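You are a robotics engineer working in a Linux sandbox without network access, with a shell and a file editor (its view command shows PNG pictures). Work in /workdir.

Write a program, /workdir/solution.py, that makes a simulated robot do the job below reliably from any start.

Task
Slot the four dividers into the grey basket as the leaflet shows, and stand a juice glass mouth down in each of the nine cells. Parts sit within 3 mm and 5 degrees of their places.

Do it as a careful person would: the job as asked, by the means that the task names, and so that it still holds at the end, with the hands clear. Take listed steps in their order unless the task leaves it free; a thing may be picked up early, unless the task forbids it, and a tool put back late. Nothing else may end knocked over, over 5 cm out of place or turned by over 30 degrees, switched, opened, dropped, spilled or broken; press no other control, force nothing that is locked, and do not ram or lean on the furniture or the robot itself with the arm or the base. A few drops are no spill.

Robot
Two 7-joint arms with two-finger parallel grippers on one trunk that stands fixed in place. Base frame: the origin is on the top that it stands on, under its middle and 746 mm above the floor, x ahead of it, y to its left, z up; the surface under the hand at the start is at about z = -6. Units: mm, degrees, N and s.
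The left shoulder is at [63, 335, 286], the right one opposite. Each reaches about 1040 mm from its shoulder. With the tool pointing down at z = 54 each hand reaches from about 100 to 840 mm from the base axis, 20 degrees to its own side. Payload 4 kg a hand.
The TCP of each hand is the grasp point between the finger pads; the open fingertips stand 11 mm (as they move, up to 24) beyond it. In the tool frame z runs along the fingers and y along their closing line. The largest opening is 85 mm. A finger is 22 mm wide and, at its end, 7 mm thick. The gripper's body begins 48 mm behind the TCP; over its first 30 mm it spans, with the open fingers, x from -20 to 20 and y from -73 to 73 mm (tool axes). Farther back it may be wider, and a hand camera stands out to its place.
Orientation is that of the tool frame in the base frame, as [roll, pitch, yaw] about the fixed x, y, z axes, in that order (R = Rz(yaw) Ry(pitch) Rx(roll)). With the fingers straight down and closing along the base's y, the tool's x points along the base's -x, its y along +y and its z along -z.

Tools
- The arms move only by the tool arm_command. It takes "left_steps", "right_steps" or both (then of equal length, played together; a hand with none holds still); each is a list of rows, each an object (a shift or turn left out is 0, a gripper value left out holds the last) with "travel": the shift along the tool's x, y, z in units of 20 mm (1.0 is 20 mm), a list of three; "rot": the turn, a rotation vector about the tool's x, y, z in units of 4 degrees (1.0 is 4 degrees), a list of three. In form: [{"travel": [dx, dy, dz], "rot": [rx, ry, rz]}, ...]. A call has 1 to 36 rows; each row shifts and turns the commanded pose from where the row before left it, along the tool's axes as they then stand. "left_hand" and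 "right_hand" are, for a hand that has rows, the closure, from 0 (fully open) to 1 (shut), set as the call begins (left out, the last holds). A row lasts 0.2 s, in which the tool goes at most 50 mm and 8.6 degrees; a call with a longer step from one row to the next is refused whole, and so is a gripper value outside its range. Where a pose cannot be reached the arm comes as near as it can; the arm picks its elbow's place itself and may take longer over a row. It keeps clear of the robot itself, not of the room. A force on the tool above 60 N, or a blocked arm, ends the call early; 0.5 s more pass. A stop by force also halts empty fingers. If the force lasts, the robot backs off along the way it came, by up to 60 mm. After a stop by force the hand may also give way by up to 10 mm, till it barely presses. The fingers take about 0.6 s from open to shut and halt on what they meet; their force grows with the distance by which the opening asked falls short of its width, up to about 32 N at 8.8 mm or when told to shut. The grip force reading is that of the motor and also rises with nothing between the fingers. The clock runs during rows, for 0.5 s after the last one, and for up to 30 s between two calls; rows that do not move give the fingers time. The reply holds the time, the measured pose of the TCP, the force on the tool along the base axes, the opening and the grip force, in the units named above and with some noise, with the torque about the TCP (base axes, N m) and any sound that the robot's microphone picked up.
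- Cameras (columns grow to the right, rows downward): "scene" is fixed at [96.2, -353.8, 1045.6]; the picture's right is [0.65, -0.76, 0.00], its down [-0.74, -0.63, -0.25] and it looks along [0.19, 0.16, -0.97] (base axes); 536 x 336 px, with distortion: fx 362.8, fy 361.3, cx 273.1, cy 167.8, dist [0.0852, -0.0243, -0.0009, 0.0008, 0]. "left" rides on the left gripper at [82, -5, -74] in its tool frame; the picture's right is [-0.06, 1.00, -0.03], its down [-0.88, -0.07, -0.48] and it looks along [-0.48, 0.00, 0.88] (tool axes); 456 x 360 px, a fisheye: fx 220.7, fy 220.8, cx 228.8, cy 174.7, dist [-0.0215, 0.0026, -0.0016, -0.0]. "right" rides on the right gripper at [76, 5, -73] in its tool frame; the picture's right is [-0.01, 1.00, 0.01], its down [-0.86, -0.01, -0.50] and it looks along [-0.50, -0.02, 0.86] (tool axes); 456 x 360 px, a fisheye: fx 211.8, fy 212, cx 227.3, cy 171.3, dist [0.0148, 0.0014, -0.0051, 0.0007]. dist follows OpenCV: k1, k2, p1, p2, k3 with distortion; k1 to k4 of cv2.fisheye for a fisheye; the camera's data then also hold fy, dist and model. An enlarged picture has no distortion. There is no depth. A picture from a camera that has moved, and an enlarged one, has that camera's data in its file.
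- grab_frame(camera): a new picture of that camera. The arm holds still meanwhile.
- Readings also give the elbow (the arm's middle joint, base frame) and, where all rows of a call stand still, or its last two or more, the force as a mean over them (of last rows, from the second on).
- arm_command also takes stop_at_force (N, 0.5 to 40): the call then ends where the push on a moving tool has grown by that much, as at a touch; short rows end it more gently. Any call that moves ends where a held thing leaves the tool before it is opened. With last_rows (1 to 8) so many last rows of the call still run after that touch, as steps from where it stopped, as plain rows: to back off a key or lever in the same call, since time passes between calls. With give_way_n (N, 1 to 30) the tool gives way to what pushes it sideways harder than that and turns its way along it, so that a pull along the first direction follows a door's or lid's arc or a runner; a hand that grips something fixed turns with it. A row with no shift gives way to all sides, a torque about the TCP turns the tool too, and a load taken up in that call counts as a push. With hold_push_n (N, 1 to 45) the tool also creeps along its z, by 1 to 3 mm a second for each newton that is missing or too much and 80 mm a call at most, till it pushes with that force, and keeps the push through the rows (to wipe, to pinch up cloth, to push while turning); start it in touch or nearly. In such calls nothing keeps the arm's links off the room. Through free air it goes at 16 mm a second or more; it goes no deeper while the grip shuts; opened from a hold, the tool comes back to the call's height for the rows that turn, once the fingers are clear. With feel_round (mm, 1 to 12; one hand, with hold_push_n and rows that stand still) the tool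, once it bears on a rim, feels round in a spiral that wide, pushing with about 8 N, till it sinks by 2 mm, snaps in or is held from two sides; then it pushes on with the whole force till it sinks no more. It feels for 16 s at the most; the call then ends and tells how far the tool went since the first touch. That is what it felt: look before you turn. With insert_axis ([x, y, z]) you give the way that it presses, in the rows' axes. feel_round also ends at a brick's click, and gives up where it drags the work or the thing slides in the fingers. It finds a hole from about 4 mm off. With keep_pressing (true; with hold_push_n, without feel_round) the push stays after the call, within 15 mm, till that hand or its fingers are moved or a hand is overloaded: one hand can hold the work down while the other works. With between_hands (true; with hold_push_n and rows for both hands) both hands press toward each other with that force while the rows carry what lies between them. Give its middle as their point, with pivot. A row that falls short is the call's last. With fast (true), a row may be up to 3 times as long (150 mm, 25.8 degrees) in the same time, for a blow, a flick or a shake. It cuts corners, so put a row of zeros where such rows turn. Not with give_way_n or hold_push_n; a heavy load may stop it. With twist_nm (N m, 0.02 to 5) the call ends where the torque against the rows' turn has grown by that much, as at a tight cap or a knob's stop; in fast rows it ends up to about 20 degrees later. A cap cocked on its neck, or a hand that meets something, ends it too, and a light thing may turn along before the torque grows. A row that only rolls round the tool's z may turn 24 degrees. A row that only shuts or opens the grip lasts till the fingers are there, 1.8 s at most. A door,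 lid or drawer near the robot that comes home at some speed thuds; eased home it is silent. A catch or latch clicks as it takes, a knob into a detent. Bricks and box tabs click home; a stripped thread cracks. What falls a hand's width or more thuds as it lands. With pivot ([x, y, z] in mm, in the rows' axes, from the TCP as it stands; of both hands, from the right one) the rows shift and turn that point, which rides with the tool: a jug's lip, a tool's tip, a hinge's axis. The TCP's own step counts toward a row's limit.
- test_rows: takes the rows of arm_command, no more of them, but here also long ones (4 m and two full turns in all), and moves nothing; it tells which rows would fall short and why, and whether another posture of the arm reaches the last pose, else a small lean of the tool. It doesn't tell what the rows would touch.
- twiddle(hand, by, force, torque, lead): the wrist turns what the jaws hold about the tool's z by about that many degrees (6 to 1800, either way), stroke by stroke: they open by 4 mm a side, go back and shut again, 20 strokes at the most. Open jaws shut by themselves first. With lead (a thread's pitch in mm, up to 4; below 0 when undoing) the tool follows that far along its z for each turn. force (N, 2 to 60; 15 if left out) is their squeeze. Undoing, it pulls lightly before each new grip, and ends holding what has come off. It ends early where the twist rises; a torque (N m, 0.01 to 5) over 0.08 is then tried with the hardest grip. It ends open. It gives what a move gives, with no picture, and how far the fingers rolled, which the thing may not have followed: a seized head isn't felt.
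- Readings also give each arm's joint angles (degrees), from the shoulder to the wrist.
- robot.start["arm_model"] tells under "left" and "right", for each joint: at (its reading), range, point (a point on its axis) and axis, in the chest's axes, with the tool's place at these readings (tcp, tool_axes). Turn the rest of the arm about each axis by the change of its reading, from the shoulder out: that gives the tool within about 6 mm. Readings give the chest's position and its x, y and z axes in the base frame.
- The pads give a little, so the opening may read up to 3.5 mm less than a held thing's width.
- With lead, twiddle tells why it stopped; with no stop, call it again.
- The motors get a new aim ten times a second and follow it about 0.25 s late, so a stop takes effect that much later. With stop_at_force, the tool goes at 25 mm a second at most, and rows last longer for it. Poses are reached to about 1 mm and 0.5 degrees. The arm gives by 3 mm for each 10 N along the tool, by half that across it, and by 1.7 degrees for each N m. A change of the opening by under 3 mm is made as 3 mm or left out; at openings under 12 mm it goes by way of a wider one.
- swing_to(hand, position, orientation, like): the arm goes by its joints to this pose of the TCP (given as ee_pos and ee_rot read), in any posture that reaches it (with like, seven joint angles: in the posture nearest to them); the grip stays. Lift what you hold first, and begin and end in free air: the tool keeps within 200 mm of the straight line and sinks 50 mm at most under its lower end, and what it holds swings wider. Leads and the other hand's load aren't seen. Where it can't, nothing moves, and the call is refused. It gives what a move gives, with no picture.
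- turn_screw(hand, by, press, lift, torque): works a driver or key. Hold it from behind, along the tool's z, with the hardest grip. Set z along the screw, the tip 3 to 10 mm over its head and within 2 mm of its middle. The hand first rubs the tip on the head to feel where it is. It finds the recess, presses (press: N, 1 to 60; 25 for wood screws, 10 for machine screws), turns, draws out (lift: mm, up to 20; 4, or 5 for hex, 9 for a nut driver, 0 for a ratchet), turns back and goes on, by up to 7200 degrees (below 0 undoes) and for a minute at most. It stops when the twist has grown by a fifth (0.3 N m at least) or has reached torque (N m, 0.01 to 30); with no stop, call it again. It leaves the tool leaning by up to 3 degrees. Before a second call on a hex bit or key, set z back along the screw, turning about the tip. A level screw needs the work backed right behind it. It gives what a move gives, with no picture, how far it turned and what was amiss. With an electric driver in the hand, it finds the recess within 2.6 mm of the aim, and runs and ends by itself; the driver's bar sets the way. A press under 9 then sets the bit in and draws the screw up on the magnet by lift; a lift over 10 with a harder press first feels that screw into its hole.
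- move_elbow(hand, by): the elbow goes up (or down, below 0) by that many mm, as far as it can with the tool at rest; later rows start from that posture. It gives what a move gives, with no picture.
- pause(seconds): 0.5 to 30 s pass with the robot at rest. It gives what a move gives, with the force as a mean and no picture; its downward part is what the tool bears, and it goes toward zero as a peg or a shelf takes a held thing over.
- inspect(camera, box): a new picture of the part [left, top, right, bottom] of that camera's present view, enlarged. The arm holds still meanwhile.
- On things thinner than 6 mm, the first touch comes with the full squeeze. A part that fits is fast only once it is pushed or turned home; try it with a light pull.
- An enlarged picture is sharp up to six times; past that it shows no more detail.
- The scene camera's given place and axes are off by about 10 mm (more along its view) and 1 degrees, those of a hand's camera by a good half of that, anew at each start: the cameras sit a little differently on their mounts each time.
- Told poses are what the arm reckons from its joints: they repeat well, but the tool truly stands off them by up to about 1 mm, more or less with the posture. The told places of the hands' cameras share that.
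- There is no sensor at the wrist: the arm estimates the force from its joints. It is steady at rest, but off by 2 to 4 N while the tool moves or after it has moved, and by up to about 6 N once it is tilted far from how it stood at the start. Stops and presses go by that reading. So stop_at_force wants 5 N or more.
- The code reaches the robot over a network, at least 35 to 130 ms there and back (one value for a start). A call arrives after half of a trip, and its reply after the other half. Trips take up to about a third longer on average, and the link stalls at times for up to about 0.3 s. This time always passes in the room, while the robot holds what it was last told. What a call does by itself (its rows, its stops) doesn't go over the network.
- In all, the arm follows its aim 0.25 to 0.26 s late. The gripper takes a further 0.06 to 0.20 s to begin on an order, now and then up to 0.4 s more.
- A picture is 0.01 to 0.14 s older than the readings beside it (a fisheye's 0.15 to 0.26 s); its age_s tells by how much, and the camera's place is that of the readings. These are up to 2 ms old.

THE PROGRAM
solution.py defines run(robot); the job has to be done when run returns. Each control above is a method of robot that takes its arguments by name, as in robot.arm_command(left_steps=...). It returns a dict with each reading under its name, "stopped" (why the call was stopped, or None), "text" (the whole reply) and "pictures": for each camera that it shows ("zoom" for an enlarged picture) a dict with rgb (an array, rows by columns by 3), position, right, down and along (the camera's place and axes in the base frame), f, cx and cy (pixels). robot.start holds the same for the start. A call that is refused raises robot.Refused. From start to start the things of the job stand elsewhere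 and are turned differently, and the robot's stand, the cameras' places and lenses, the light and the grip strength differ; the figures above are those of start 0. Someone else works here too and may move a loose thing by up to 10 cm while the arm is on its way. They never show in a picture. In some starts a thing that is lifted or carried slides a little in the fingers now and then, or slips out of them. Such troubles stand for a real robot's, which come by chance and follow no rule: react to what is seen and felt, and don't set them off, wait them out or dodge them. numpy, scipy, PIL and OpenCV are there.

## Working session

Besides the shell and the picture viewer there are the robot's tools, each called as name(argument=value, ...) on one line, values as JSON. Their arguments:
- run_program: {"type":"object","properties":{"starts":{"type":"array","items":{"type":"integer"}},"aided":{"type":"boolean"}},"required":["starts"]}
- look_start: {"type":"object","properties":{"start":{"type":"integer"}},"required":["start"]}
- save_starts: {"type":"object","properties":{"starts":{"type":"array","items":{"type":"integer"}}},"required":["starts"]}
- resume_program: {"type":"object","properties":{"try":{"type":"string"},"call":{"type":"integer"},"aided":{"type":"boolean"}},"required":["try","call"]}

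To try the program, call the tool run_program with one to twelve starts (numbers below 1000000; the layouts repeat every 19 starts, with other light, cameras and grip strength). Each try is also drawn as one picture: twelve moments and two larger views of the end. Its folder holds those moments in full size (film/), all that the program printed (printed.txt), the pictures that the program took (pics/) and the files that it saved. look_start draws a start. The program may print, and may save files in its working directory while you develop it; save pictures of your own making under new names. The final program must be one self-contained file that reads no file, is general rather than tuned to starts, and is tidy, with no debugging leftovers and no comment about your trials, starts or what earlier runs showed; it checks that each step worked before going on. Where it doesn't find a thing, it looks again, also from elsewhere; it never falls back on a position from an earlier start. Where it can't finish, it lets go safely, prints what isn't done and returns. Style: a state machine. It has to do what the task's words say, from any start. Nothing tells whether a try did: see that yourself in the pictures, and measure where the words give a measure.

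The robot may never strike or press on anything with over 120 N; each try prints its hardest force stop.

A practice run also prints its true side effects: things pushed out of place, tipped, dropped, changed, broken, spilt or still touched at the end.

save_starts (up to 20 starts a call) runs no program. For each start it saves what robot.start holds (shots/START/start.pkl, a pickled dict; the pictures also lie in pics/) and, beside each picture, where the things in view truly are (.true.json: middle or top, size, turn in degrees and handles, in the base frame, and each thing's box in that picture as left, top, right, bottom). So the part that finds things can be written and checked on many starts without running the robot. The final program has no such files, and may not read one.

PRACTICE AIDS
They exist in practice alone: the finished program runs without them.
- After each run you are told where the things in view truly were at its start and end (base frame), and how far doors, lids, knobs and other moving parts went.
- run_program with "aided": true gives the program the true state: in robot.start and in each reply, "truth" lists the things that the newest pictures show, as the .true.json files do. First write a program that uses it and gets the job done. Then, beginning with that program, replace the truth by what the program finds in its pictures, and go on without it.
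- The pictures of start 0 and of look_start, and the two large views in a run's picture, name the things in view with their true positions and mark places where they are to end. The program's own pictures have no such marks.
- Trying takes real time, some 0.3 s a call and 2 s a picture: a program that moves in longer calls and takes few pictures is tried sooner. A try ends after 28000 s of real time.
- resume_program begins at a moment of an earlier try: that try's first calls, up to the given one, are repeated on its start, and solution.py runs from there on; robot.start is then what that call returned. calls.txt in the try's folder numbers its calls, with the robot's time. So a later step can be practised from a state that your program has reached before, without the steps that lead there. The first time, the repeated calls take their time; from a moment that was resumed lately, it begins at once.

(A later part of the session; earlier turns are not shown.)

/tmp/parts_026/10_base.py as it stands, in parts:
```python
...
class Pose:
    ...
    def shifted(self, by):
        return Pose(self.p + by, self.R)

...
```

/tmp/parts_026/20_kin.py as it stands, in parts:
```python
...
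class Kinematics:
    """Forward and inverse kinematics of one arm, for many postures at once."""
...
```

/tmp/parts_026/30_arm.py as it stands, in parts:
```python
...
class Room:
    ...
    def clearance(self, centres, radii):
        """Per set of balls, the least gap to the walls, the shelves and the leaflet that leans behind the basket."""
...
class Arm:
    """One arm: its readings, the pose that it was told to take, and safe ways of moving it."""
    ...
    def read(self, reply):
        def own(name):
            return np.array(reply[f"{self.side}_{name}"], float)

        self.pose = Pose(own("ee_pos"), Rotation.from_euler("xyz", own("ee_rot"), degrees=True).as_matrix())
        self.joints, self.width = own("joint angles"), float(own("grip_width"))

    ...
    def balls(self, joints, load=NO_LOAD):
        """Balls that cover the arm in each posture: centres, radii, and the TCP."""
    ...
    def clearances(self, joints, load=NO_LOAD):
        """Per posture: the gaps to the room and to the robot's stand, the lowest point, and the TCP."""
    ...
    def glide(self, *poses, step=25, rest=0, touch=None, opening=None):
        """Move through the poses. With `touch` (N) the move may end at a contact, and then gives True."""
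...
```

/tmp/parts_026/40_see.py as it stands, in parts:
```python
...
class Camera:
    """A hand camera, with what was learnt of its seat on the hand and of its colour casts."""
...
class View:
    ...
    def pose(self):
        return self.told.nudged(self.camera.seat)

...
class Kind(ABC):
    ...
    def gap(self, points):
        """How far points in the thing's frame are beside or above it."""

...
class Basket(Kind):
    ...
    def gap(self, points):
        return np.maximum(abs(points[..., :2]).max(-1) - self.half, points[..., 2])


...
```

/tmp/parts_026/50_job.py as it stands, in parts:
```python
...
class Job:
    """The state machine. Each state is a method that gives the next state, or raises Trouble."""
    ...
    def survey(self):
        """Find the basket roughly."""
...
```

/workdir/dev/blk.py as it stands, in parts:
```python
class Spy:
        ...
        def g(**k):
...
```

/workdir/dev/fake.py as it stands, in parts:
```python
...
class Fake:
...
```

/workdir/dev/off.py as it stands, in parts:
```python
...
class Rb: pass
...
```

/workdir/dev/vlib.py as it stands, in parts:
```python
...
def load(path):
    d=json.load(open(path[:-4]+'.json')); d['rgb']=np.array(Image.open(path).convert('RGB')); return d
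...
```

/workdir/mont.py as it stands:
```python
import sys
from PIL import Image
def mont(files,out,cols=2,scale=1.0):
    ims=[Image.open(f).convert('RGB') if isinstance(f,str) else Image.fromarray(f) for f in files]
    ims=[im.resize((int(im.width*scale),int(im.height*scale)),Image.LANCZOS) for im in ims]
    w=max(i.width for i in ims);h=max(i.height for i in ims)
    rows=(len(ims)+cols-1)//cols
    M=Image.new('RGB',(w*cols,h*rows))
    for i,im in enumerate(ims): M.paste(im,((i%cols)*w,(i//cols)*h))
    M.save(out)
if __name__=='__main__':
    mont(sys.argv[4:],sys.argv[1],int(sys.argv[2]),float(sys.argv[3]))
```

run_program(starts=[75], aided=true)

```text
start 75: the program ran to its end; ended at 36 s after 15 calls; force stops 0; side effects: none; picture: runs/027_start75/film.png
truly, at the start (base frame, mm): glass basket middle [348.0, -63.0, 29.0], turned -91.0 degrees; long divider middle [431.0, 224.0, 30.0], turned -96.0 degrees; long divider middle [356.0, 232.0, 30.0], turned 84.0 degrees; cross divider middle [281.0, 239.0, 30.0], turned -96.0 degrees; cross divider middle [507.0, 217.0, 30.0], turned 84.0 degrees; juice glass middle [439.0, -236.0, 47.0], turned 162.0 degrees; juice glass middle [457.0, -332.0, 47.0], turned -69.0 degrees; juice glass middle [458.0, -434.0, 47.0], turned 173.0 degrees; juice glass middle [326.0, -252.0, 47.0], turned -42.0 degrees; juice glass middle [331.0, -338.0, 47.0], turned 163.0 degrees; juice glass middle [338.0, -431.0, 47.0], turned -162.0 degrees; juice glass middle [231.0, -277.0, 47.0], turned -113.0 degrees; juice glass middle [251.0, -365.0, 47.0], turned 115.0 degrees; juice glass middle [253.0, -438.0, 47.0], turned 2.0 degrees; draining tray middle [350.0, -343.0, 6.0], turned -83.0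 degrees; glass basket leaflet middle [687.0, -41.0, 127.0], turned -98.0 degrees
truly, at the end (base frame, mm): glass basket middle [348.0, -63.0, 29.0], turned -91.0 degrees; long divider middle [431.0, 224.0, 30.0], turned -96.0 degrees; long divider middle [356.0, 232.0, 30.0], turned 84.0 degrees; cross divider middle [281.0, 239.0, 30.0], turned -96.0 degrees; cross divider middle [507.0, 217.0, 30.0], turned 84.0 degrees; juice glass middle [439.0, -236.0, 47.0], turned 162.0 degrees; juice glass middle [457.0, -332.0, 47.0], turned -69.0 degrees; juice glass middle [458.0, -434.0, 47.0], turned 173.0 degrees; juice glass middle [326.0, -252.0, 47.0], turned -42.0 degrees; juice glass middle [331.0, -338.0, 47.0], turned 163.0 degrees; juice glass middle [338.0, -431.0, 47.0], turned -162.0 degrees; juice glass middle [231.0, -277.0, 47.0], turned -113.0 degrees; juice glass middle [251.0, -365.0, 47.0], turned 115.0 degrees; juice glass middle [253.0, -438.0, 47.0], turned 2.0 degrees; divider tray middle [394.0, 228.0, 11.0], turned -96.0 degrees; draining tray middle [350.0, -343.0, 6.0], turned -83.0 degrees
: the arm was blocked; the commanded pose is now the measured one
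stopped (right hand): the arm was blocked; the commanded pose is now the measured one
swing_to {'hand': 'right', 'position': [200.0, -40.0, 290.0], 'like': [-55.6, -12.6, -104.4, 104.7, -12.8, 72.6, -45.2], 'orientation': [-180.0, -0.0, -0.0]} -> 9.1 [200.1, -40.2, 289.9] [180.0, 0.0, 0.1] [-55.4, -12.6, -104.1, 104.7, -12.9, 72.6, -45.0] elbow [-5.9, -257.1, 695.0] F [0.1, 0.0, -0.3] None
swing_to REFUSED {'hand': 'right', 'position': [200.0, -320.0, 290.0], 'like': [-23.2, -24.2, -14.5, 126.2, -6.0, 77.3, 56.2], 'orientation': [180.0, -0.0, 45.0]} it found no way there; nothing moved
swing_to {'hand': 'right', 'position': [248.0, -203.1, 291.6], 'like': [-39.3, -18.4, -59.3, 115.5, -9.5, 75.0, 5.6], 'orientation': [173.4, 0.9, 21.6]} -> 12.4 [247.9, -203.0, 291.6] [173.6, 0.9, 21.8] [-36.6, -17.1, -58.1, 115.5, -8.4, 74.6, 3.9] elbow [-48.9, -260.1, 686.1] F [0.7, 2.0, -0.1] None
swing_to {'hand': 'right', 'position': [200.0, -320.0, 290.0], 'like': [-23.2, -24.2, -14.5, 126.2, -6.0, 77.3, 56.2], 'orientation': [180.0, -0.0, 45.0]} -> 15.8 [199.9, -319.9, 289.8] [179.8, -0.1, 45.1] [-23.4, -24.5, -14.5, 126.4, -6.1, 77.2, 56.5] elbow [-104.0, -265.2, 668.0] F [1.3, -0.3, 0.9] None
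swing_to {'hand': 'left', 'position': [200.0, 40.0, 290.0], 'like': [-2.1, -13.0, -39.2, 123.5, -34.4, 55.4, 69.7], 'orientation': [-180.0, -25.0, -90.0]} -> 21.8 [199.4, 40.3, 289.4] [179.9, -25.0, -89.8] [-1.9, -13.1, -39.1, 123.7, -34.5, 55.3, 69.5] elbow [-38.8, 334.0, 695.1] F [0.4, 0.2, -0.2] None
swing_to {'hand': 'left', 'position': [235.0, 180.0, 300.0], 'like': [-11.0, -12.3, -40.0, 115.4, -8.2, 74.2, 138.9], 'orientation': [-180.0, 0.0, -165.0]} -> 26.0 [235.1, 179.9, 299.6] [-179.9, 0.1, -164.7] [-11.0, -12.4, -39.9, 115.6, -8.2, 74.1, 138.7] elbow [-34.0, 319.0, 695.9] F [-0.8, 0.2, -0.1] None
swing_to {'hand': 'left', 'position': [200.0, 320.0, 290.0], 'like': [-46.6, -27.7, -25.3, 125.9, -11.6, 79.7, 116.1], 'orientation': [-180.0, -0.0, -90.0]} -> 29.8 [199.9, 319.6, 290.1] [180.0, 0.0, -89.8] [-49.6, -28.4, -26.4, 125.9, -12.4, 80.2, 118.0] elbow [-76.0, 179.1, 654.1] F [-0.8, 1.3, 0.4] None
swing_to {'hand': 'right', 'position': [235.0, -180.0, 300.0], 'like': [-11.0, -12.3, -40.0, 115.5, -8.2, 74.2, 138.9], 'orientation': [180.0, 0.0, 165.0]} -> 34.7 [235.2, -180.6, 300.3] [-180.0, -0.1, 165.2] [-10.1, -12.2, -39.2, 115.5, -8.0, 74.2, 138.9] elbow [-33.0, -320.0, 696.0] F [0.9, -0.7, 0.1] None
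```

```bash
cd /workdir && cp /tmp/solution_026.py solution.py; head -12 runs/027_start75/printed.txt | cut -c1-1200; ls runs/027_start75/pics
```

```text
left [376.4, 2.4, 330.5] [-180.0, 0.0, -179.9] [68.2, 21.4, 33.7, 78.5, -11.8, 83.6, 145.0] [124.0, 187.1, 675.9]
right [365.9, -402.3, 349.2] [180.0, 0.0, -179.8] [-131.7, -39.3, -64.9, 96.9, -35.6, 100.0, -114.1] [234.0, -122.0, 608.0]
swing_to {'hand': 'right', 'position': [200.0, -40.0, 290.0], 'like': [-55.6, -12.6, -104.4, 104.7, -12.8, 72.6, -45.2], 'orientation': [-180.0, -0.0, -0.0]} -> 3.6 [368.2, -345.0, 334.2] [178.5, -1.4, -153.5] [-119.7, -35.0, -71.0, 98.5, -31.9, 95.5, -103.2] elbow [173.9, -111.2, 627.1] F [0.7, -0.8, -1.1] stopped (right hand): the arm was blocked; the commanded pose is now the measured one
time: 3.6
left_ee_pos: [376.3, 2.5, 330.4]
left_ee_rot: [-180.0, 0.0, -179.9]
left_ft_force: [-0.2, 0.0, -0.4]
left_ft_torque: [0.02, -0.02, -0.01]
left_grip_width: 85.3
left_grip_force: 0.0
left_joint angles: [68.2, 21.4, 33.7, 78.5, -11.7, 83.6, 145.0]
left_elbow: [124.0, 187.1, 675.9]
000_left.json
000_left.png
000_right.json
000_right.png
000_scene.json
000_scene.png
002_scene.json
002_scene.png
003_right.json
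003_right.png
015_left.json
015_left.png
020_right.json
020_right.png
```

```bash
cd /workdir && sed -n 12,60p runs/027_start75/printed.txt | cut -c1-700; python3 -c "
import cv2,numpy as np
a=[cv2.imread('runs/027_start75/pics/'+n+'.png') for n in ('000_scene','002_scene')]
b=[cv2.resize(cv2.imread('runs/027_start75/pics/'+n+'.png'),(536,423)) for n in ('000_left','003_right')]
cv2.imwrite('/tmp/b.png',cv2.resize(np.vstack([np.hstack(a),np.hstack(b)]),None,fx=1.3,fy=1.3))"
```

```text
left_elbow: [124.0, 187.1, 675.9]
right_ee_pos: [368.2, -345.0, 334.2]
right_ee_rot: [178.5, -1.4, -153.5]
right_ft_force: [0.7, -0.8, -1.1]
right_ft_torque: [0.33, -0.04, 0.04]
right_grip_width: 85.3
right_grip_force: 0.1
right_joint angles: [-119.7, -35.0, -71.0, 98.5, -31.9, 95.5, -103.2]
right_elbow: [173.9, -111.2, 627.1]
the right wrist leant on something, up to 22 N
chest position: [-0.3, -0.1, 285.7]
chest axes: [[1.0, 0.0, 0.0002], [0.0, 1.0, -0.0001], [-0.0002, 0.0001, 1.0]]
stops so far: 1
stopped (right hand): the arm was blocked; the commanded pose is now the measured one
stopped (right hand): the arm was blocked; the commanded pose is now the measured one
swing_to {'hand': 'right', 'position': [200.0, -40.0, 290.0], 'like': [-55.6, -12.6, -104.4, 104.7, -12.8, 72.6, -45.2], 'orientation': [-180.0, -0.0, -0.0]} -> 9.1 [200.1, -40.2, 289.9] [180.0, 0.0, 0.1] [-55.4, -12.6, -104.1, 104.7, -12.9, 72.6, -45.0] elbow [-5.9, -257.1, 695.0] F [0.1, 0.0, -0.3] None
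swing_to REFUSED {'hand': 'right', 'position': [200.0, -320.0, 290.0], 'like': [-23.2, -24.2, -14.5, 126.2, -6.0, 77.3, 56.2], 'orientation': [180.0, -0.0, 45.0]} it found no way there; nothing moved
swing_to {'hand': 'right', 'position': [248.0, -203.1, 291.6], 'like': [-39.3, -18.4, -59.3, 115.5, -9.5, 75.0, 5.6], 'orientation': [173.4, 0.9, 21.6]} -> 12.4 [247.9, -203.0, 291.6] [173.6, 0.9, 21.8] [-36.6, -17.1, -58.1, 115.5, -8.4, 74.6, 3.9] elbow [-48.9, -260.1, 686.1] F [0.7, 2.0, -0.1] None
swing_to {'hand': 'right', 'position': [200.0, -320.0, 290.0], 'like': [-23.2, -24.2, -14.5, 126.2, -6.0, 77.3, 56.2], 'orientation': [180.0, -0.0, 45.0]} -> 15.8 [199.9, -319.9, 289.8] [179.8, -0.1, 45.1] [-23.4, -24.5, -14.5, 126.4, -6.1, 77.2, 56.5] elbow [-104.0, -265.2, 668.0] F [1.3, -0.3, 0.9] None
swing_to {'hand': 'left', 'position': [200.0, 40.0, 290.0], 'like': [-2.1, -13.0, -39.2, 123.5, -34.4, 55.4, 69.7], 'orientation': [-180.0, -25.0, -90.0]} -> 21.8 [199.4, 40.3, 289.4] [179.9, -25.0, -89.8] [-1.9, -13.1, -39.1, 123.7, -34.5, 55.3, 69.5] elbow [-38.8, 334.0, 695.1] F [0.4, 0.2, -0.2] None
swing_to {'hand': 'left', 'position': [235.0, 180.0, 300.0], 'like': [-11.0, -12.3, -40.0, 115.4, -8.2, 74.2, 138.9], 'orientation': [-180.0, 0.0, -165.0]} -> 26.0 [235.1, 179.9, 299.6] [-179.9, 0.1, -164.7] [-11.0, -12.4, -39.9, 115.6, -8.2, 74.1, 138.7] elbow [-34.0, 319.0, 695.9] F [-0.8, 0.2, -0.1] None
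swing_to {'hand': 'left', 'position': [200.0, 320.0, 290.0], 'like': [-46.6, -27.7, -25.3, 125.9, -11.6, 79.7, 116.1], 'orientation': [-180.0, -0.0, -90.0]} -> 29.8 [199.9, 319.6, 290.1] [180.0, 0.0, -89.8] [-49.6, -28.4, -26.4, 125.9, -12.4, 80.2, 118.0] elbow [-76.0, 179.1, 654.1] F [-0.8, 1.3, 0.4] None
swing_to {'hand': 'right', 'position': [235.0, -180.0, 300.0], 'like': [-11.0, -12.3, -40.0, 115.5, -8.2, 74.2, 138.9], 'orientation': [180.0, 0.0, 165.0]} -> 34.7 [235.2, -180.6, 300.3] [-180.0, -0.1, 165.2] [-10.1, -12.2, -39.2, 115.5, -8.0, 74.2, 138.9] elbow [-33.0, -320.0, 696.0] F [0.9, -0.7, 0.1] None
```

View /tmp/b.png

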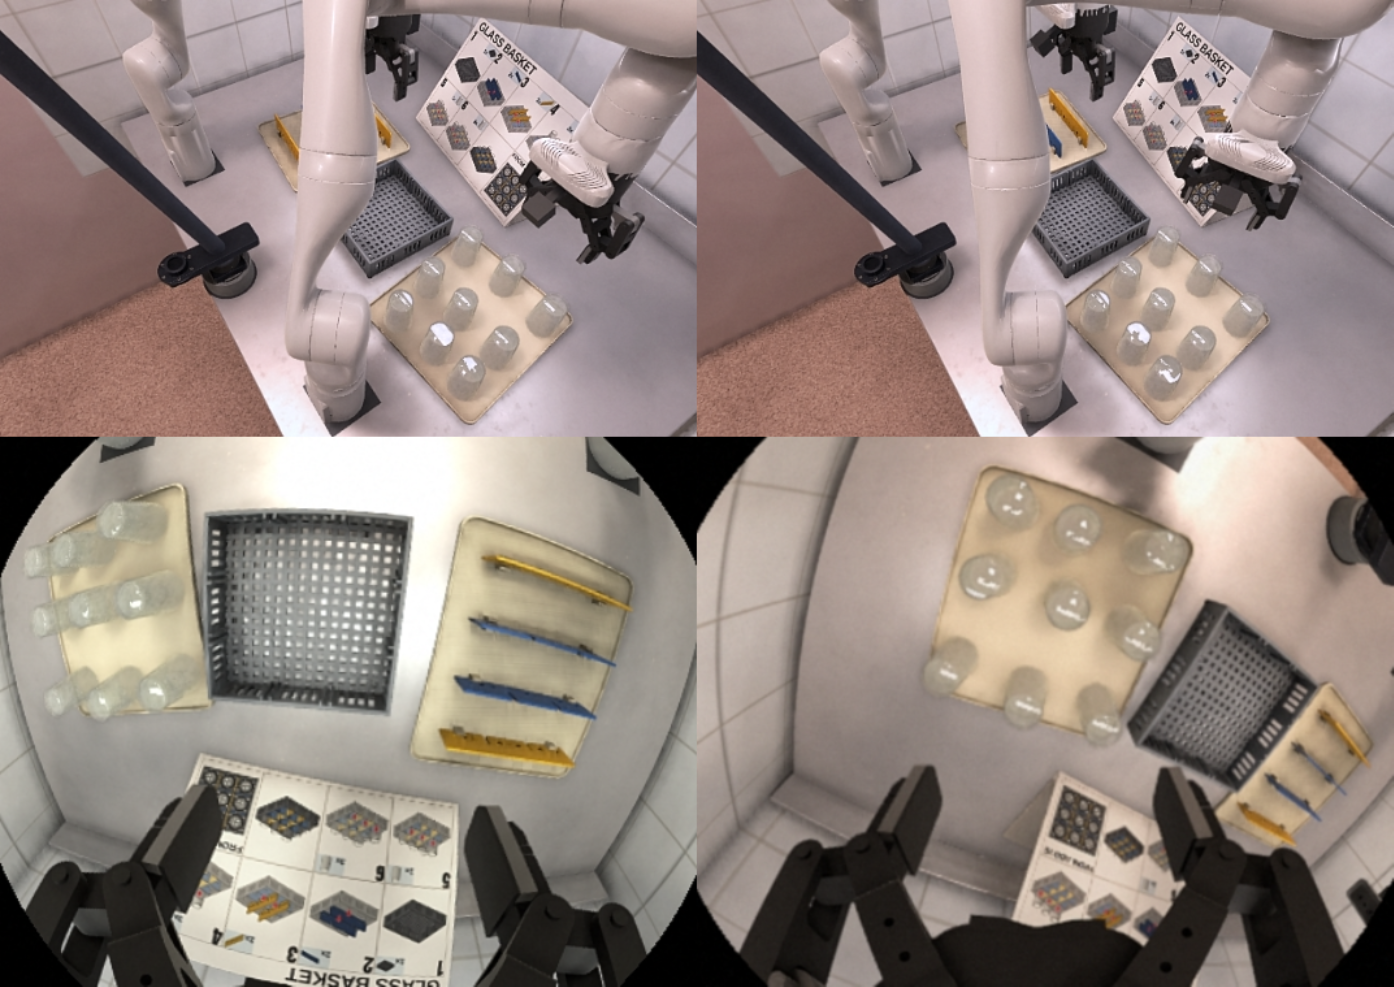

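save_starts(starts=[75])

```text
shots/75: start.pkl, pics/000_scene.true.json, pics/000_right.true.json, pics/000_left.true.json
```

save_starts(starts=[900,901,902,903,904,905,906,907,908,909,910,911,912,913,914,915,916,917,918,930])

```text
shots/900: start.pkl, pics/000_scene.true.json, pics/000_right.true.json, pics/000_left.true.json
shots/901: start.pkl, pics/000_scene.true.json, pics/000_right.true.json, pics/000_left.true.json
shots/902: start.pkl, pics/000_scene.true.json, pics/000_right.true.json, pics/000_left.true.json
shots/903: start.pkl, pics/000_scene.true.json, pics/000_right.true.json, pics/000_left.true.json
shots/904: start.pkl, pics/000_scene.true.json, pics/000_right.true.json, pics/000_left.true.json
shots/905: start.pkl, pics/000_scene.true.json, pics/000_right.true.json, pics/000_left.true.json
shots/906: start.pkl, pics/000_scene.true.json, pics/000_right.true.json, pics/000_left.true.json
shots/907: start.pkl, pics/000_scene.true.json, pics/000_right.true.json, pics/000_left.true.json
shots/908: start.pkl, pics/000_scene.true.json, pics/000_right.true.json, pics/000_left.true.json
shots/909: start.pkl, pics/000_scene.true.json, pics/000_right.true.json, pics/000_left.true.json
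shots/910: start.pkl, pics/000_scene.true.json, pics/000_right.true.json, pics/000_left.true.json
shots/911: start.pkl, pics/000_scene.true.json, pics/000_right.true.json, pics/000_left.true.json
shots/912: start.pkl, pics/000_scene.true.json, pics/000_right.true.json, pics/000_left.true.json
shots/913: start.pkl, pics/000_scene.true.json, pics/000_right.true.json, pics/000_left.true.json
shots/914: start.pkl, pics/000_scene.true.json, pics/000_right.true.json, pics/000_left.true.json
shots/915: start.pkl, pics/000_scene.true.json, pics/000_right.true.json, pics/000_left.true.json
shots/916: start.pkl, pics/000_scene.true.json, pics/000_right.true.json, pics/000_left.true.json
shots/917: start.pkl, pics/000_scene.true.json, pics/000_right.true.json, pics/000_left.true.json
shots/918: start.pkl, pics/000_scene.true.json, pics/000_right.true.json, pics/000_left.true.json
shots/930: start.pkl, pics/000_scene.true.json, pics/000_right.true.json, pics/000_left.true.json
```

```bash
cd /workdir && cat > dev/st.py <<'EOF'
from off import *
S={}
for d in glob.glob('shots/*/start.pkl'): S[int(d.split('/')[1])]=pickle.load(open(d,'rb'))
for d in glob.glob('runs/*/log.pkl'):
    n=int(d.split('start')[1].split('/')[0])
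    if n not in S:
        try: S[n]=pickle.load(open(d,'rb'))['start']
        except Exception as e: pass
for s in S.values(): s.pop('pictures',None)
pickle.dump(S,open('/tmp/starts.pkl','wb'))
for n in sorted(S,key=lambda n:(n%19,n)):
    r=Rb();r.start=S[n];J=Job(r);o=[]
    for a in J.arms:
        c,rad,_=a.balls(a.joints[None]);g=np.array([J.room.clearance(c[:,k:k+1],rad[k:k+1])[0] for k in range(len(rad))])
        o.append('%s tcp %s el %s gap %4.0f b%d'%(a.side[0],np.round(a.pose.p).astype(int),np.round(c[0,3]).astype(int),g.min(),g.argmin()))
    print(n%19,n,*o)
EOF
python3 dev/st.py
```

```text
0 0 l tcp [376 -19 244] el [224 234 661] gap  -31 b6 r tcp [ 266 -266  327] el [  35 -476  680] gap -133 b3
0 19 l tcp [376  -2 220] el [195 215 667] gap  -14 b6 r tcp [ 287 -243  270] el [  49 -410  699] gap  -67 b3
0 38 l tcp [376   0 219] el [192 212 668] gap  -14 b6 r tcp [ 289 -358  282] el [  80 -591  615] gap -248 b3
0 57 l tcp [375 -27 220] el [196 195 661] gap  -13 b6 r tcp [ 268 -264  299] el [  50 -481  679] gap -138 b3
0 912 l tcp [376  -6 219] el [180 197 667] gap  -14 b6 r tcp [ 295 -353  297] el [  84 -586  619] gap -243 b3
1 1 l tcp [363  98 223] el [174 295 689] gap  -23 b6 r tcp [ 373 -270  328] el [ 172 -511  649] gap -168 b3
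1 39 l tcp [372  54 223] el [179 252 682] gap  -21 b6 r tcp [ 320 -197  320] el [  51 -342  706] gap  -64 b7
1 58 l tcp [369  73 223] el [182 274 685] gap  -22 b6 r tcp [ 461 -287  247] el [ 178 -215  673] gap  -61 b5
1 913 l tcp [368  76 223] el [179 275 686] gap  -22 b6 r tcp [ 328 -185  334] el [  60 -336  707] gap  -71 b7
2 2 l tcp [459  27 217] el [258 238 646] gap  -48 b4 r tcp [ 197 -643  345] el [  52 -369  705] gap -300 b15
2 21 l tcp [375 -28 217] el [185 184 660] gap  -11 b6 r tcp [ 259 -273  303] el [  51 -502  670] gap -159 b3
2 40 l tcp [376 -22 218] el [195 198 662] gap  -12 b6 r tcp [ 279 -252  298] el [  44 -444  690] gap -101 b3
2 59 l tcp [374  34 253] el [201 269 678] gap  -42 b6 r tcp [ 197 -643  343] el [  54 -368  705] gap -300 b15
2 914 l tcp [460   4 217] el [273 233 636] gap  -58 b4 r tcp [ 276 -255  280] el [  33 -424  695] gap  -81 b3
3 3 l tcp [459  14 218] el [224 185 645] gap  -37 b5 r tcp [ 299 -350  305] el [  88 -584  621] gap -241 b3
3 22 l tcp [459  30 218] el [219 192 650] gap  -40 b5 r tcp [ 302 -348  285] el [  83 -571  630] gap -228 b3
3 41 l tcp [375 -27 218] el [221 215 657] gap  -20 b5 r tcp [ 341 -308  279] el [ 143 -548  636] gap -205 b3
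3 60 l tcp [376 -22 218] el [195 198 662] gap  -13 b6 r tcp [ 338 -312  254] el [ 136 -542  642] gap -199 b3
3 915 l tcp [375  30 219] el [183 232 676] gap  -16 b6 r tcp [ 199 -640  321] el [  53 -372  704] gap -297 b15
4 4 l tcp [454  73 220] el [252 278 657] gap  -46 b4 r tcp [ 373 -270  350] el [ 220 -540  613] gap -197 b3
4 42 l tcp [456  56 220] el [253 261 654] gap  -46 b4 r tcp [ 379 -260  313] el [ 184 -504  649] gap -161 b3
4 61 l tcp [372  59 242] el [174 264 685] gap  -36 b6 r tcp [ 453 -383  248] el [ 231 -175  638] gap  -48 b5
4 916 l tcp [460  20 219] el [268 243 641] gap  -56 b4 r tcp [ 360 -285  312] el [ 159 -526  645] gap -183 b3
5 5 l tcp [376   4 224] el [182 211 670] gap  -19 b6 r tcp [ 268 -264  330] el [  33 -469  682] gap -126 b3
5 24 l tcp [375  21 225] el [187 230 675] gap  -21 b6 r tcp [ 276 -256  326] el [  32 -447  689] gap -104 b3
5 43 l tcp [375  20 225] el [179 221 675] gap  -20 b6 r tcp [ 243 -287  282] el [  -1 -464  680] gap -121 b3
5 62 l tcp [377  -1 225] el [178 202 669] gap  -19 b6 r tcp [ 271 -261  350] el [  27 -457  686] gap -114 b3
5 917 l tcp [376   0 225] el [191 215 669] gap  -19 b6 r tcp [ 284 -362  318] el [  49 -156  669] gap  -48 b7
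6 6 l tcp [374 -43 218] el [213 196 654] gap  -14 b5 r tcp [ 328 -322  317] el [ 119 -557  635] gap -214 b3
6 25 l tcp [376  -3 218] el [193 211 667] gap  -14 b6 r tcp [ 306 -343  301] el [  89 -571  630] gap -228 b3
6 44 l tcp [373 -51 218] el [232 203 648] gap  -22 b5 r tcp [ 183 -647  295] el [  56 -378  704] gap -304 b15
6 63 l tcp [376  -2 218] el [195 214 667] gap  -14 b6 r tcp [ 388 -428  246] el [ 143 -292  697] gap  -85 b15
6 918 l tcp [375 -29 218] el [186 184 660] gap  -11 b6 r tcp [ 342 -467  259] el [  90 -336  706] gap -123 b15
7 7 l tcp [376 -10 221] el [194 207 665] gap  -15 b6 r tcp [ 307 -342  294] el [  95 -572  629] gap -229 b3
7 26 l tcp [374  34 221] el [190 243 676] gap  -18 b6 r tcp [ 345 -304  307] el [ 141 -542  640] gap -199 b3
7 45 l tcp [377   1 222] el [184 208 669] gap  -17 b6 r tcp [ 352 -296  285] el [ 154 -536  641] gap -193 b3
7 64 l tcp [376 -10 222] el [183 199 666] gap  -16 b6 r tcp [ 206 -637  346] el [  65 -360  705] gap -294 b15
7 900 l tcp [374  32 222] el [187 239 677] gap  -19 b6 r tcp [ 316 -334  266] el [ 114 -569  628] gap -226 b3
8 8 l tcp [376  13 222] el [190 225 672] gap  -18 b6 r tcp [ 322 -328  246] el [ 131 -568  626] gap -225 b3
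8 27 l tcp [376  -7 222] el [183 201 667] gap  -17 b6 r tcp [ 268 -262  347] el [  26 -462  684] gap -119 b3
8 46 l tcp [376   7 222] el [191 221 670] gap  -17 b6 r tcp [ 241 -289  312] el [  55 -541  650] gap -198 b3
8 65 l tcp [373 -50 222] el [202 184 654] gap  -13 b6 r tcp [ 251 -280  292] el [  27 -488  675] gap -145 b3
8 901 l tcp [376  18 222] el [188 228 673] gap  -18 b6 r tcp [ 264 -269  302] el [  50 -491  675] gap -148 b3
9 9 l tcp [376  14 224] el [180 216 673] gap  -19 b6 r tcp [ 270 -262  291] el [  45 -466  684] gap -123 b3
9 28 l tcp [376 -12 224] el [183 198 666] gap  -17 b6 r tcp [ 292 -355  268] el [  76 -579  625] gap -236 b3
9 47 l tcp [375  25 224] el [193 239 675] gap  -20 b6 r tcp [ 270 -262  288] el [  41 -458  686] gap -115 b3
9 66 l tcp [376 -13 224] el [183 198 666] gap  -18 b6 r tcp [ 301 -348  320] el [  75 -130  656] gap  -63 b7
9 902 l tcp [376   3 224] el [192 219 670] gap  -19 b6 r tcp [ 261 -271  346] el [  28 -480  678] gap -137 b3
10 10 l tcp [373  49 225] el [183 253 681] gap  -22 b6 r tcp [ 348 -300  279] el [ 151 -540  639] gap -197 b3
10 29 l tcp [374  41 225] el [181 242 679] gap  -21 b6 r tcp [ 336 -314  344] el [ 125 -546  641] gap -203 b3
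10 48 l tcp [373  45 225] el [183 248 680] gap  -22 b6 r tcp [ 314 -337  279] el [ 110 -572  626] gap -229 b3
10 67 l tcp [375  15 226] el [191 228 673] gap  -20 b6 r tcp [ 340 -310  302] el [ 135 -547  638] gap -204 b3
10 903 l tcp [372  54 225] el [181 255 682] gap  -22 b6 r tcp [ 322 -328  279] el [ 120 -565  630] gap -222 b3
11 11 l tcp [457  47 224] el [254 257 652] gap  -47 b4 r tcp [ 462 -424  247] el [ 194 -581  596] gap -238 b3
11 30 l tcp [460  18 225] el [254 229 645] gap  -44 b4 r tcp [ 341 -308  325] el [ 133 -544  641] gap -201 b3
11 49 l tcp [376  -2 224] el [182 204 668] gap  -18 b6 r tcp [ 424 -340  253] el [ 179 -166  655] gap  -43 b5
11 68 l tcp [376  16 257] el [208 259 673] gap  -45 b6 r tcp [ 358 -288  304] el [ 158 -528  644] gap -185 b3
11 904 l tcp [459  19 224] el [262 238 643] gap  -50 b4 r tcp [ 443 -484  248] el [ 213 -305  677] gap -141 b15
12 12 l tcp [375  31 300] el [164 252 686] gap  -71 b7 r tcp [ 336 -313  268] el [ 137 -547  638] gap -204 b3
12 31 l tcp [377  22 341] el [184 270 683] gap  -99 b7 r tcp [ 441 -319  251] el [ 216 -531  621] gap -188 b3
12 50 l tcp [376  14 289] el [174 240 681] gap  -59 b7 r tcp [ 409 -358  304] el [246 -91 578] gap  -75 b7
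12 905 l tcp [368  75 351] el [145 294 696] gap  -98 b7 r tcp [ 373 -269  351] el [ 220 -539  614] gap -196 b3
13 13 l tcp [368 275 356] el [ 70 176 677] gap -122 b7 r tcp [372 -57 356] el [ 151 -278  693] gap -100 b7
13 32 l tcp [374 267 356] el [135 470 676] gap -127 b3 r tcp [373 -51 356] el [ 145 -267  693] gap  -99 b7
13 51 l tcp [482 250 226] el [254 438 644] gap  -95 b3 r tcp [367 -84 356] el [ 139 -299  698] gap  -98 b7
13 906 l tcp [458 292 226] el [212 443 662] gap -100 b3 r tcp [373 -51 297] el [ 105 -197  683] gap  -68 b7
14 14 l tcp [373 270 336] el [161 501 657] gap -158 b3 r tcp [373 -52 260] el [ 170 -262  686] gap  -45 b6
14 33 l tcp [412 355 353] el [176 557 621] gap -214 b3 r tcp [375 -29 294] el [ 165 -249  685] gap  -65 b7
14 52 l tcp [386 250 353] el [ 87 340 706] gap -124 b7 r tcp [374 -41 314] el [ 160 -262  689] gap  -85 b7
14 907 l tcp [385 251 354] el [264 533 593] gap -190 b3 r tcp [369 -72 353] el [ 146 -290  696] gap -100 b7
15 15 l tcp [369  72 355] el [145 291 696] gap  -99 b7 r tcp [ 320 -198  297] el [  56 -337  707] gap  -65 b7
15 34 l tcp [362 105 356] el [126 312 701] gap  -95 b7 r tcp [ 309 -213  334] el [  61 -396  702] gap  -56 b7
15 53 l tcp [362 102 356] el [130 311 700] gap  -95 b7 r tcp [ 372 -270  349] el [  68 -335  707] gap -120 b7
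15 908 l tcp [360 108 355] el [125 313 701] gap  -94 b7 r tcp [ 312 -212  336] el [  61 -393  702] gap  -58 b7
16 16 l tcp [299 229 275] el [ 37 353 705] gap  -42 b7 r tcp [455 -69 222] el [ 251 -273  656] gap  -45 b4
16 35 l tcp [296 232 308] el [ 45 400 700] gap  -57 b3 r tcp [ 358 -118  352] el [ 121 -320  702] gap  -93 b7
16 54 l tcp [332 177 352] el [ 64 334 707] gap  -75 b7 r tcp [451 -87 222] el [ 247 -288  661] gap  -47 b5
16 909 l tcp [334 172 352] el [ 68 333 707] gap  -76 b7 r tcp [453 -79 222] el [ 248 -281  659] gap  -47 b5
17 17 l tcp [319 199 282] el [ 59 336 707] gap  -53 b7 r tcp [ 343 -155  223] el [ 145 -336  698] gap  -18 b6
17 36 l tcp [328 184 324] el [ 42  57 605] gap  -71 b7 r tcp [ 342 -156  223] el [ 145 -336  698] gap  -18 b6
17 55 l tcp [350 137 223] el [152 318 696] gap  -21 b6 r tcp [ 362 -104  223] el [ 165 -291  692] gap  -23 b6
17 910 l tcp [416 197 223] el [202 375 679] gap  -55 b5 r tcp [ 349 -139  222] el [ 150 -316  697] gap  -20 b6
18 18 l tcp [375 -31 290] el [163 190 669] gap  -60 b7 r tcp [ 425 -461  259] el [ 200 -271  678] gap -118 b15
18 37 l tcp [376   0 355] el [160 228 681] gap  -97 b7 r tcp [ 338 -312  298] el [ 134 -550  637] gap -207 b3
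18 56 l tcp [374 -37 286] el [168 189 667] gap  -56 b7 r tcp [ 358 -409  353] el [ 231 -126  612] gap -124 b7
18 75 l tcp [376   2 330] el [124 187 676] gap  -97 b7 r tcp [ 366 -402  349] el [ 233 -122  608] gap -120 b7
18 911 l tcp [375  26 283] el [195 268 680] gap  -53 b7 r tcp [ 342 -307  304] el [ 138 -545  639] gap -202 b3
18 930 l tcp [376  17 328] el [123 198 681] gap  -99 b7 r tcp [ 380 -499  277] el [ 138 -333  700] gap -156 b15
```

```bash
cd /workdir && cat dev/fake.py | head -60; nproc
```

```text
"""offline kinematic stand-in: python3 dev/fake.py solution.py starts..."""
import sys,pickle,json,time,os
import numpy as np
from scipy.spatial.transform import Rotation
class Refused(Exception): pass
class Fake:
    Refused=Refused
    def __init__(s,n,ns):
        s.start=pickle.load(open(f'/workdir/shots/{n}/start.pkl','rb'));th={}
        for c in ['scene','right','left']:
            for t in json.load(open(f'/workdir/shots/{n}/pics/000_{c}.true.json'))['things']: th[(t['name'],tuple(t['centre']))]=t
        s.T=list(th.values());s.start['truth']=json.loads(json.dumps(s.T));s.ns=ns
        s.k={a:ns['Kinematics'](s.start,a) for a in('left','right')};s.q={a:np.array(s.start[a+'_joint angles']) for a in s.k};s.w={a:85 for a in s.k};s.t=0;s.held={}
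        s.aim={a:s.pose(a) for a in s.k}
    def pose(s,a): _,_,p,R=s.k[a].forward(s.q[a][None]);return s.ns['Pose'](p[0],R[0])
    def reply(s,stopped=None):
        r=dict(time=round(s.t,1),stopped=stopped,text=stopped or '',pictures={})
        for a in s.k:
            P=s.pose(a);r.update({a+'_ee_pos':P.p,a+'_ee_rot':Rotation.from_matrix(P.R).as_euler('xyz',degrees=True),a+'_joint angles':s.q[a],a+'_ft_force':[0,0,0],a+'_ft_torque':[0,0,0],a+'_grip_width':s.w[a],a+'_elbow':s.k[a].forward(s.q[a][None])[0][0,3]})
            if a in s.held:
                t,rel=s.held[a];X=P@rel;t['centre']=list(X.p);t['yaw']=X.yaw;t['foot_top_z']=[X.p[2]-t['size'][2]/2,X.p[2]+t['size'][2]/2]
        return r
    def swing_to(s,hand,position,orientation,like):
        s.t+=1+np.abs(s.q[hand]-like).max()/20;s.q[hand]=np.array(like);s.aim[hand]=s.ns['Pose'](np.array(position),Rotation.from_euler('xyz',orientation,degrees=True).as_matrix());return s.reply()
    def play(s,a,rows):
        P,q=s.aim[a],s.q[a]
        for r in rows:
            P=P.nudged(np.r_[np.array(r.get('travel',[0,0,0]))*20,np.array(r.get('rot',[0,0,0]))*4]);qq,ok=s.k[a].solve(q[None],P.p[None],P.R[None]);q=qq[0]
            if not ok[0] or s.k[a].slack(q).min()<0: return P,q,False
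        return P,q,True
    def test_rows(s,**kw):
        a='left' if 'left_steps' in kw else 'right';return dict(text='ok' if s.play(a,kw[a+'_steps'])[2] else 'would fall short',pictures={})
    def arm_command(s,**kw):
        a='left' if 'left_steps' in kw else 'right';s.aim[a],s.q[a],ok=s.play(a,kw[a+'_steps']);s.t+=.6+.2*len(kw[a+'_steps'])
        if a+'_hand' in kw:
            s.w[a]=85*(1-kw[a+'_hand']);s.held.pop(a,None)
            if s.w[a]<1:
                P=s.pose(a);t=min((t for t in s.T if t['name'].split()[1] in('divider','glass')),key=lambda t:np.linalg.norm(np.maximum(abs(s.ns['level'](t['centre'],t['yaw']).inverse()@(P@[0,0,20]))-np.array(t['size'])/2,0)))
                s.held[a]=t,P.inverse()@s.ns['level'](t['centre'],t['yaw']);s.w[a]=min(t['size'][1],44)
        return s.reply(None if ok else 'out of reach')
    def grab_frame(s,camera,box=None): return dict(text='',pictures={camera:{}},truth=json.loads(json.dumps(s.T)))
    inspect=grab_frame
if __name__=='__main__':
    src=open(sys.argv[1]).read();os.makedirs('/tmp/fk',exist_ok=True);os.chdir('/tmp/fk')
    for n in sys.argv[2:]:
        ns={'__name__':'sol'};sys.modules['sol']=type(sys)('sol');exec(compile(src,'solution.py','exec'),ns);f=Fake(int(n),ns);t=time.time();ns['run'](f);print('== layout',n,'sim',round(f.t),'cpu',round(time.time()-t),flush=True);os.system(f'cp trace.txt trace{n}.txt')
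2
```

```bash
cd /workdir && cat > dev/st2.py <<'EOF'
# how far do the first moves go into the walls' and shelves' zones beyond what the start posture proved free?
from off import *
from fake import Fake,Refused
S=pickle.load(open('/tmp/starts.pkl','rb'))
class F(Fake):
    def __init__(s,st):
        s.start=st;s.T=[];s.ns=globals()
        s.k={a:Kinematics(st,a) for a in('left','right')};s.q={a:np.array(st[a+'_joint angles']) for a in s.k};s.w={a:85 for a in s.k};s.t=0;s.held={}
        s.aim={a:s.pose(a) for a in s.k};s.path={a:[s.q[a]] for a in s.k}
    def reply(s,stopped=None):
        for a in s.k:
            if abs(s.q[a]-s.path[a][-1]).max()>.01: s.path[a].append(s.q[a])
        return Fake.reply(s,stopped)
class Stop(Exception): pass
def sb(*a): raise Stop
spot_basket=sb;Camera.look=lambda s,*a:[]
def one(n):
    f=F(S[n]);J=Job(f);t=time.time();err=''
    try: J.survey()
    except Stop: pass
    except Trouble as e: err=str(e)
    o=[];w=[]
    for a in J.arms:
        P=np.array(f.path[a.side]);Q=np.vstack([P[:1]]+[np.linspace(p,q,60) for p,q in zip(P,P[1:])]);c,r,_=a.balls(Q);x,y,z=np.moveaxis(c,-1,0)
        wall=max((y+r).max()-max((y+r)[0].max(),415),(r-y).max()-max((r-y)[0].max(),415),0)
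        # chance of touching a shelf of random place that the start posture clears
        g=np.random.default_rng(0);N=3000;X0=g.uniform(335,520,N);Z0=g.uniform(595,680,N);K=g.uniform(-.12,.12,N)
        b=X0[:,None,None]+K[:,None,None]*y-x;l=Z0[:,None,None]-z;gap=(np.where((b>0)&(l>0),np.hypot(b,l),np.maximum(b,l))-r).min(2)
        ok=gap[:,0]>0;p=100*(gap[ok].min(1)<0).mean()
        o.append('%s n%d wall %3.0f shelf %4.1f%%'%(a.side[0],len(P)-1,wall,p));w+=[wall,p]
    return n,o,w,err,f.t,time.time()-t
if __name__=='__main__':
    from multiprocessing import Pool
    W=[]
    for n,o,w,err,ft,t in Pool(2).map(one,sorted(S)):
        W.append([*w,ft,t])
        if err or max(w[0],w[2])>3 or max(w[1],w[3])>3 or n==75: print(n%19,n,*o,err)
    print(len(W),np.mean(W,0).round(2).tolist())
EOF
time python3 dev/st2.py
```

```text
Still running in the background as job /tmp/bash_jobs.1000/3f93b7c3904c (pid 10748).
```

```bash
cat /tmp/bash_jobs.1000/3f93b7c3904c/std*
```

```text
real	10m9.241s
user	15m59.931s
sys	2m5.025s
0 0 l n3 wall   0 shelf  0.0% r n3 wall   0 shelf  0.0% the basket is not in view
1 1 l n3 wall   0 shelf  0.0% r n3 wall   0 shelf  1.6% the basket is not in view
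2 2 l n3 wall   0 shelf  0.0% r n3 wall   0 shelf  4.8% the basket is not in view
3 3 l n4 wall   0 shelf  0.1% r n3 wall   0 shelf  0.0% the basket is not in view
4 4 l n3 wall   0 shelf  0.0% r n3 wall   0 shelf  3.5% the basket is not in view
5 5 l n3 wall   0 shelf  0.0% r n3 wall   0 shelf  0.0% the basket is not in view
6 6 l n3 wall   0 shelf  0.0% r n4 wall   2 shelf  0.0% the basket is not in view
7 7 l n3 wall   0 shelf  0.0% r n3 wall   0 shelf  0.3% the basket is not in view
8 8 l n3 wall   0 shelf  0.0% r n4 wall   0 shelf  1.5% the basket is not in view
9 9 l n3 wall   0 shelf  0.0% r n3 wall   0 shelf  0.0% the basket is not in view
10 10 l n3 wall   0 shelf  0.0% r n3 wall   0 shelf  0.2% the basket is not in view
11 11 l n3 wall   0 shelf  0.0% r n3 wall   0 shelf  7.6% the basket is not in view
12 12 l n4 wall   0 shelf  0.0% r n4 wall   0 shelf  2.2% the basket is not in view
13 13 l n3 wall   0 shelf  0.0% r n3 wall   0 shelf  0.0% the basket is not in view
14 14 l n3 wall   0 shelf  2.2% r n4 wall   0 shelf  1.0% the basket is not in view
15 15 l n3 wall   0 shelf  0.0% r n3 wall   2 shelf  0.1% the basket is not in view
16 16 l n3 wall   6 shelf  0.0% r n3 wall   0 shelf  0.0% the basket is not in view
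17 17 l n4 wall   3 shelf  0.0% r n4 wall   0 shelf  0.4% the basket is not in view
18 18 l n3 wall   0 shelf  0.0% r n3 wall   0 shelf  0.2% the basket is not in view
0 19 l n3 wall   0 shelf  0.0% r n4 wall   0 shelf  0.0% the basket is not in view
2 21 l n3 wall   0 shelf  0.0% r n3 wall   0 shelf  0.0% the basket is not in view
3 22 l n4 wall   0 shelf  0.0% r n3 wall   0 shelf  0.2% the basket is not in view
5 24 l n3 wall   0 shelf  0.0% r n3 wall   0 shelf  0.0% the basket is not in view
6 25 l n3 wall   0 shelf  0.0% r n3 wall   0 shelf  0.1% the basket is not in view
7 26 l n3 wall   0 shelf  0.0% r n4 wall   1 shelf  1.2% the basket is not in view
8 27 l n3 wall   0 shelf  0.0% r n3 wall   0 shelf  0.0% the basket is not in view
9 28 l n3 wall   0 shelf  0.0% r n3 wall   0 shelf  0.1% the basket is not in view
10 29 l n3 wall   0 shelf  0.0% r n4 wall   0 shelf  0.0% the basket is not in view
11 30 l n3 wall   0 shelf  0.0% r n4 wall   0 shelf  0.0% the basket is not in view
12 31 l n3 wall   0 shelf  0.0% r n3 wall   0 shelf  1.9% the basket is not in view
13 32 l n3 wall   0 shelf  0.0% r n3 wall   0 shelf  0.0% the basket is not in view
14 33 l n3 wall   0 shelf  3.7% r n4 wall   0 shelf  0.2% the basket is not in view
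15 34 l n3 wall   0 shelf  0.0% r n4 wall   3 shelf  0.0% the basket is not in view
16 35 l n4 wall   0 shelf  0.0% r n3 wall   0 shelf  0.0% the basket is not in view
17 36 l n3 wall   0 shelf  0.0% r n4 wall   0 shelf  0.4% the basket is not in view
18 37 l n4 wall   0 shelf  0.6% r n4 wall   0 shelf  1.7% the basket is not in view
0 38 l n6 wall   0 shelf  0.0% r n3 wall   0 shelf  0.0% the basket is not in view
1 39 l n3 wall   0 shelf  0.0% r n3 wall   9 shelf  0.0% the basket is not in view
2 40 l n3 wall   0 shelf  0.0% r n3 wall   1 shelf  0.0% the basket is not in view
3 41 l n3 wall   0 shelf  0.0% r n4 wall   1 shelf  2.7% the basket is not in view
4 42 l n3 wall   0 shelf  0.0% r n3 wall   0 shelf  0.5% the basket is not in view
5 43 l n3 wall   0 shelf  0.0% r n3 wall   0 shelf  0.0% the basket is not in view
6 44 l n3 wall   0 shelf  0.0% r n3 wall   0 shelf  2.1% the basket is not in view
7 45 l n3 wall   0 shelf  0.0% r n3 wall   0 shelf  0.2% the basket is not in view
8 46 l n3 wall   0 shelf  0.0% r n3 wall   0 shelf  0.0% the basket is not in view
9 47 l n6 wall   0 shelf  0.0% r n3 wall   0 shelf  0.0% the basket is not in view
10 48 l n3 wall   0 shelf  0.0% r n3 wall   1 shelf  0.4% the basket is not in view
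11 49 l n5 wall   0 shelf  0.1% r n4 wall  31 shelf  0.0% the basket is not in view
12 50 l n3 wall   0 shelf  0.0% r n4 wall   6 shelf  0.0% the basket is not in view
13 51 l n3 wall   0 shelf  5.2% r n3 wall   0 shelf  0.0% the basket is not in view
14 52 l n3 wall   0 shelf  0.0% r n4 wall   0 shelf  0.0% the basket is not in view
15 53 l n3 wall   0 shelf  0.0% r n3 wall   0 shelf  0.0% the basket is not in view
16 54 l n3 wall   2 shelf  0.0% r n3 wall   0 shelf  0.0% the basket is not in view
17 55 l n4 wall   0 shelf  0.2% r n4 wall   0 shelf  0.1% the basket is not in view
18 56 l n3 wall   0 shelf  0.0% r n4 wall   0 shelf 19.0% the basket is not in view
0 57 l n3 wall   0 shelf  0.0% r n3 wall   0 shelf  0.0% the basket is not in view
1 58 l n3 wall   0 shelf  0.0% r n3 wall  19 shelf  3.5% the basket is not in view
2 59 l n3 wall   0 shelf  0.0% r n3 wall   0 shelf  4.3% the basket is not in view
3 60 l n6 wall   0 shelf  0.0% r n4 wall   1 shelf  2.8% the basket is not in view
4 61 l n3 wall   0 shelf  0.0% r n4 wall   0 shelf  0.1% the basket is not in view
5 62 l n3 wall   0 shelf  0.0% r n3 wall   0 shelf  0.0% the basket is not in view
6 63 l n3 wall   0 shelf  0.0% r n3 wall   0 shelf  1.0% the basket is not in view
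7 64 l n3 wall   0 shelf  0.0% r n3 wall   0 shelf  2.8% the basket is not in view
8 65 l n3 wall   0 shelf  0.0% r n3 wall   0 shelf  0.0% the basket is not in view
9 66 l n3 wall   0 shelf  0.0% r n5 wall  32 shelf  0.0% the basket is not in view
10 67 l n3 wall   0 shelf  0.0% r n4 wall   0 shelf  1.4% the basket is not in view
11 68 l n3 wall   0 shelf  0.0% r n3 wall   0 shelf  1.4% the basket is not in view
18 75 l n3 wall   0 shelf  0.0% r n4 wall   0 shelf 16.8% the basket is not in view
7 900 l n3 wall   0 shelf  0.0% r n3 wall   1 shelf  0.5% the basket is not in view
8 901 l n3 wall   0 shelf  0.0% r n3 wall   0 shelf  0.0% the basket is not in view
9 902 l n3 wall   0 shelf  0.0% r n3 wall   0 shelf  0.0% the basket is not in view
10 903 l n3 wall   0 shelf  0.0% r n3 wall   2 shelf  0.9% the basket is not in view
11 904 l n3 wall   0 shelf  0.0% r n3 wall   0 shelf  2.5% the basket is not in view
12 905 l n3 wall   0 shelf  0.0% r n3 wall   0 shelf  3.7% the basket is not in view
13 906 l n3 wall   0 shelf  4.5% r n3 wall   0 shelf  0.0% the basket is not in view
14 907 l n3 wall   0 shelf  0.3% r n3 wall   0 shelf  0.0% the basket is not in view
15 908 l n3 wall   0 shelf  0.0% r n4 wall   3 shelf  0.0% the basket is not in view
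16 909 l n3 wall   1 shelf  0.0% r n3 wall   0 shelf  0.0% the basket is not in view
17 910 l n3 wall   0 shelf  3.6% r n4 wall   0 shelf  0.2% the basket is not in view
18 911 l n3 wall   0 shelf  0.0% r n4 wall   1 shelf  1.5% the basket is not in view
0 912 l n3 wall   0 shelf  0.0% r n3 wall   0 shelf  0.1% the basket is not in view
1 913 l n3 wall   0 shelf  0.0% r n3 wall   4 shelf  0.0% the basket is not in view
2 914 l n4 wall   0 shelf 14.2% r n3 wall   1 shelf  0.0% the basket is not in view
3 915 l n3 wall   0 shelf  0.0% r n3 wall   0 shelf  4.0% the basket is not in view
4 916 l n3 wall   0 shelf  0.0% r n3 wall   0 shelf  2.2% the basket is not in view
5 917 l n3 wall   0 shelf  0.0% r n3 wall   0 shelf  0.0% the basket is not in view
6 918 l n3 wall   0 shelf  0.0% r n3 wall   0 shelf  1.2% the basket is not in view
18 930 l n3 wall   0 shelf  0.0% r n3 wall   0 shelf  2.2% the basket is not in view
88 [0.13, 0.4, 1.35, 1.22, 24.25, 12.54]
```

```bash
cd /workdir && python3 - <<'EOF'
s=open('dev/st2.py').read()
s=s.replace("spot_basket=sb;","import off;off.spot_basket=sb;").replace("N=3000","N=500").replace("np.linspace(p,q,60)","np.linspace(p,q,40)")
s=s.replace("def one(n):","""MODE=sys.argv[1]
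_so=Arm.stopovers
def so(s):
    if not hasattr(s,'_st'): s._st=_so(s)
    return s._st
Arm.stopovers=so
if 'A' in MODE:
    _sv=Job.survey
    def sv(s):
        for a in s.arms:
            x,_,z=a.aim.p;P=a.aim
            for k in (.25,.5,.75,1): a.glide(P.shifted(k*np.array([np.clip(float(sys.argv[2])-x,-float(sys.argv[4]),0),0,min(float(sys.argv[3])-z,0)])))
        return _sv(s)
    Job.survey=sv
if 'B' in MODE:
    _fw=Arm.free_ways
    def fw(s,starts,ends):
        free=_fw(s,starts,ends)
        if np.ndim(starts)==1 and s.clearances(starts[None])[0][0]<0:
            starts,ends=np.broadcast_arrays(np.atleast_2d(starts),np.atleast_2d(ends));sh=np.linspace(0,1,21)[None,:,None]
            c,r,_=s.balls((starts[:,None]*(1-sh)+ends[:,None]*sh).reshape(-1,7));x,y,z=np.moveaxis(c,-1,0)
            b,l=335-.12*abs(y)-x,595-z;ins=np.where((b>0)&(l>0),np.hypot(b,l),np.maximum(b,l))<r
            for d in (y+r-415,r-y-415,(x+r-335)*ins,(r-l)*ins):
                d=np.maximum(d,0).max(1).reshape(-1,21);free&=d.max(1)<=d[:,[0,-1]].max(1)+2
        return free
    Arm.free_ways=fw
def one(n):""")
open('dev/st2.py','w').write(s)
EOF
time python3 dev/st2.py A 280 190 300
```

```text
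Still running in the background as job /tmp/bash_jobs.1000/7ad5236e7103 (pid 10790).
```

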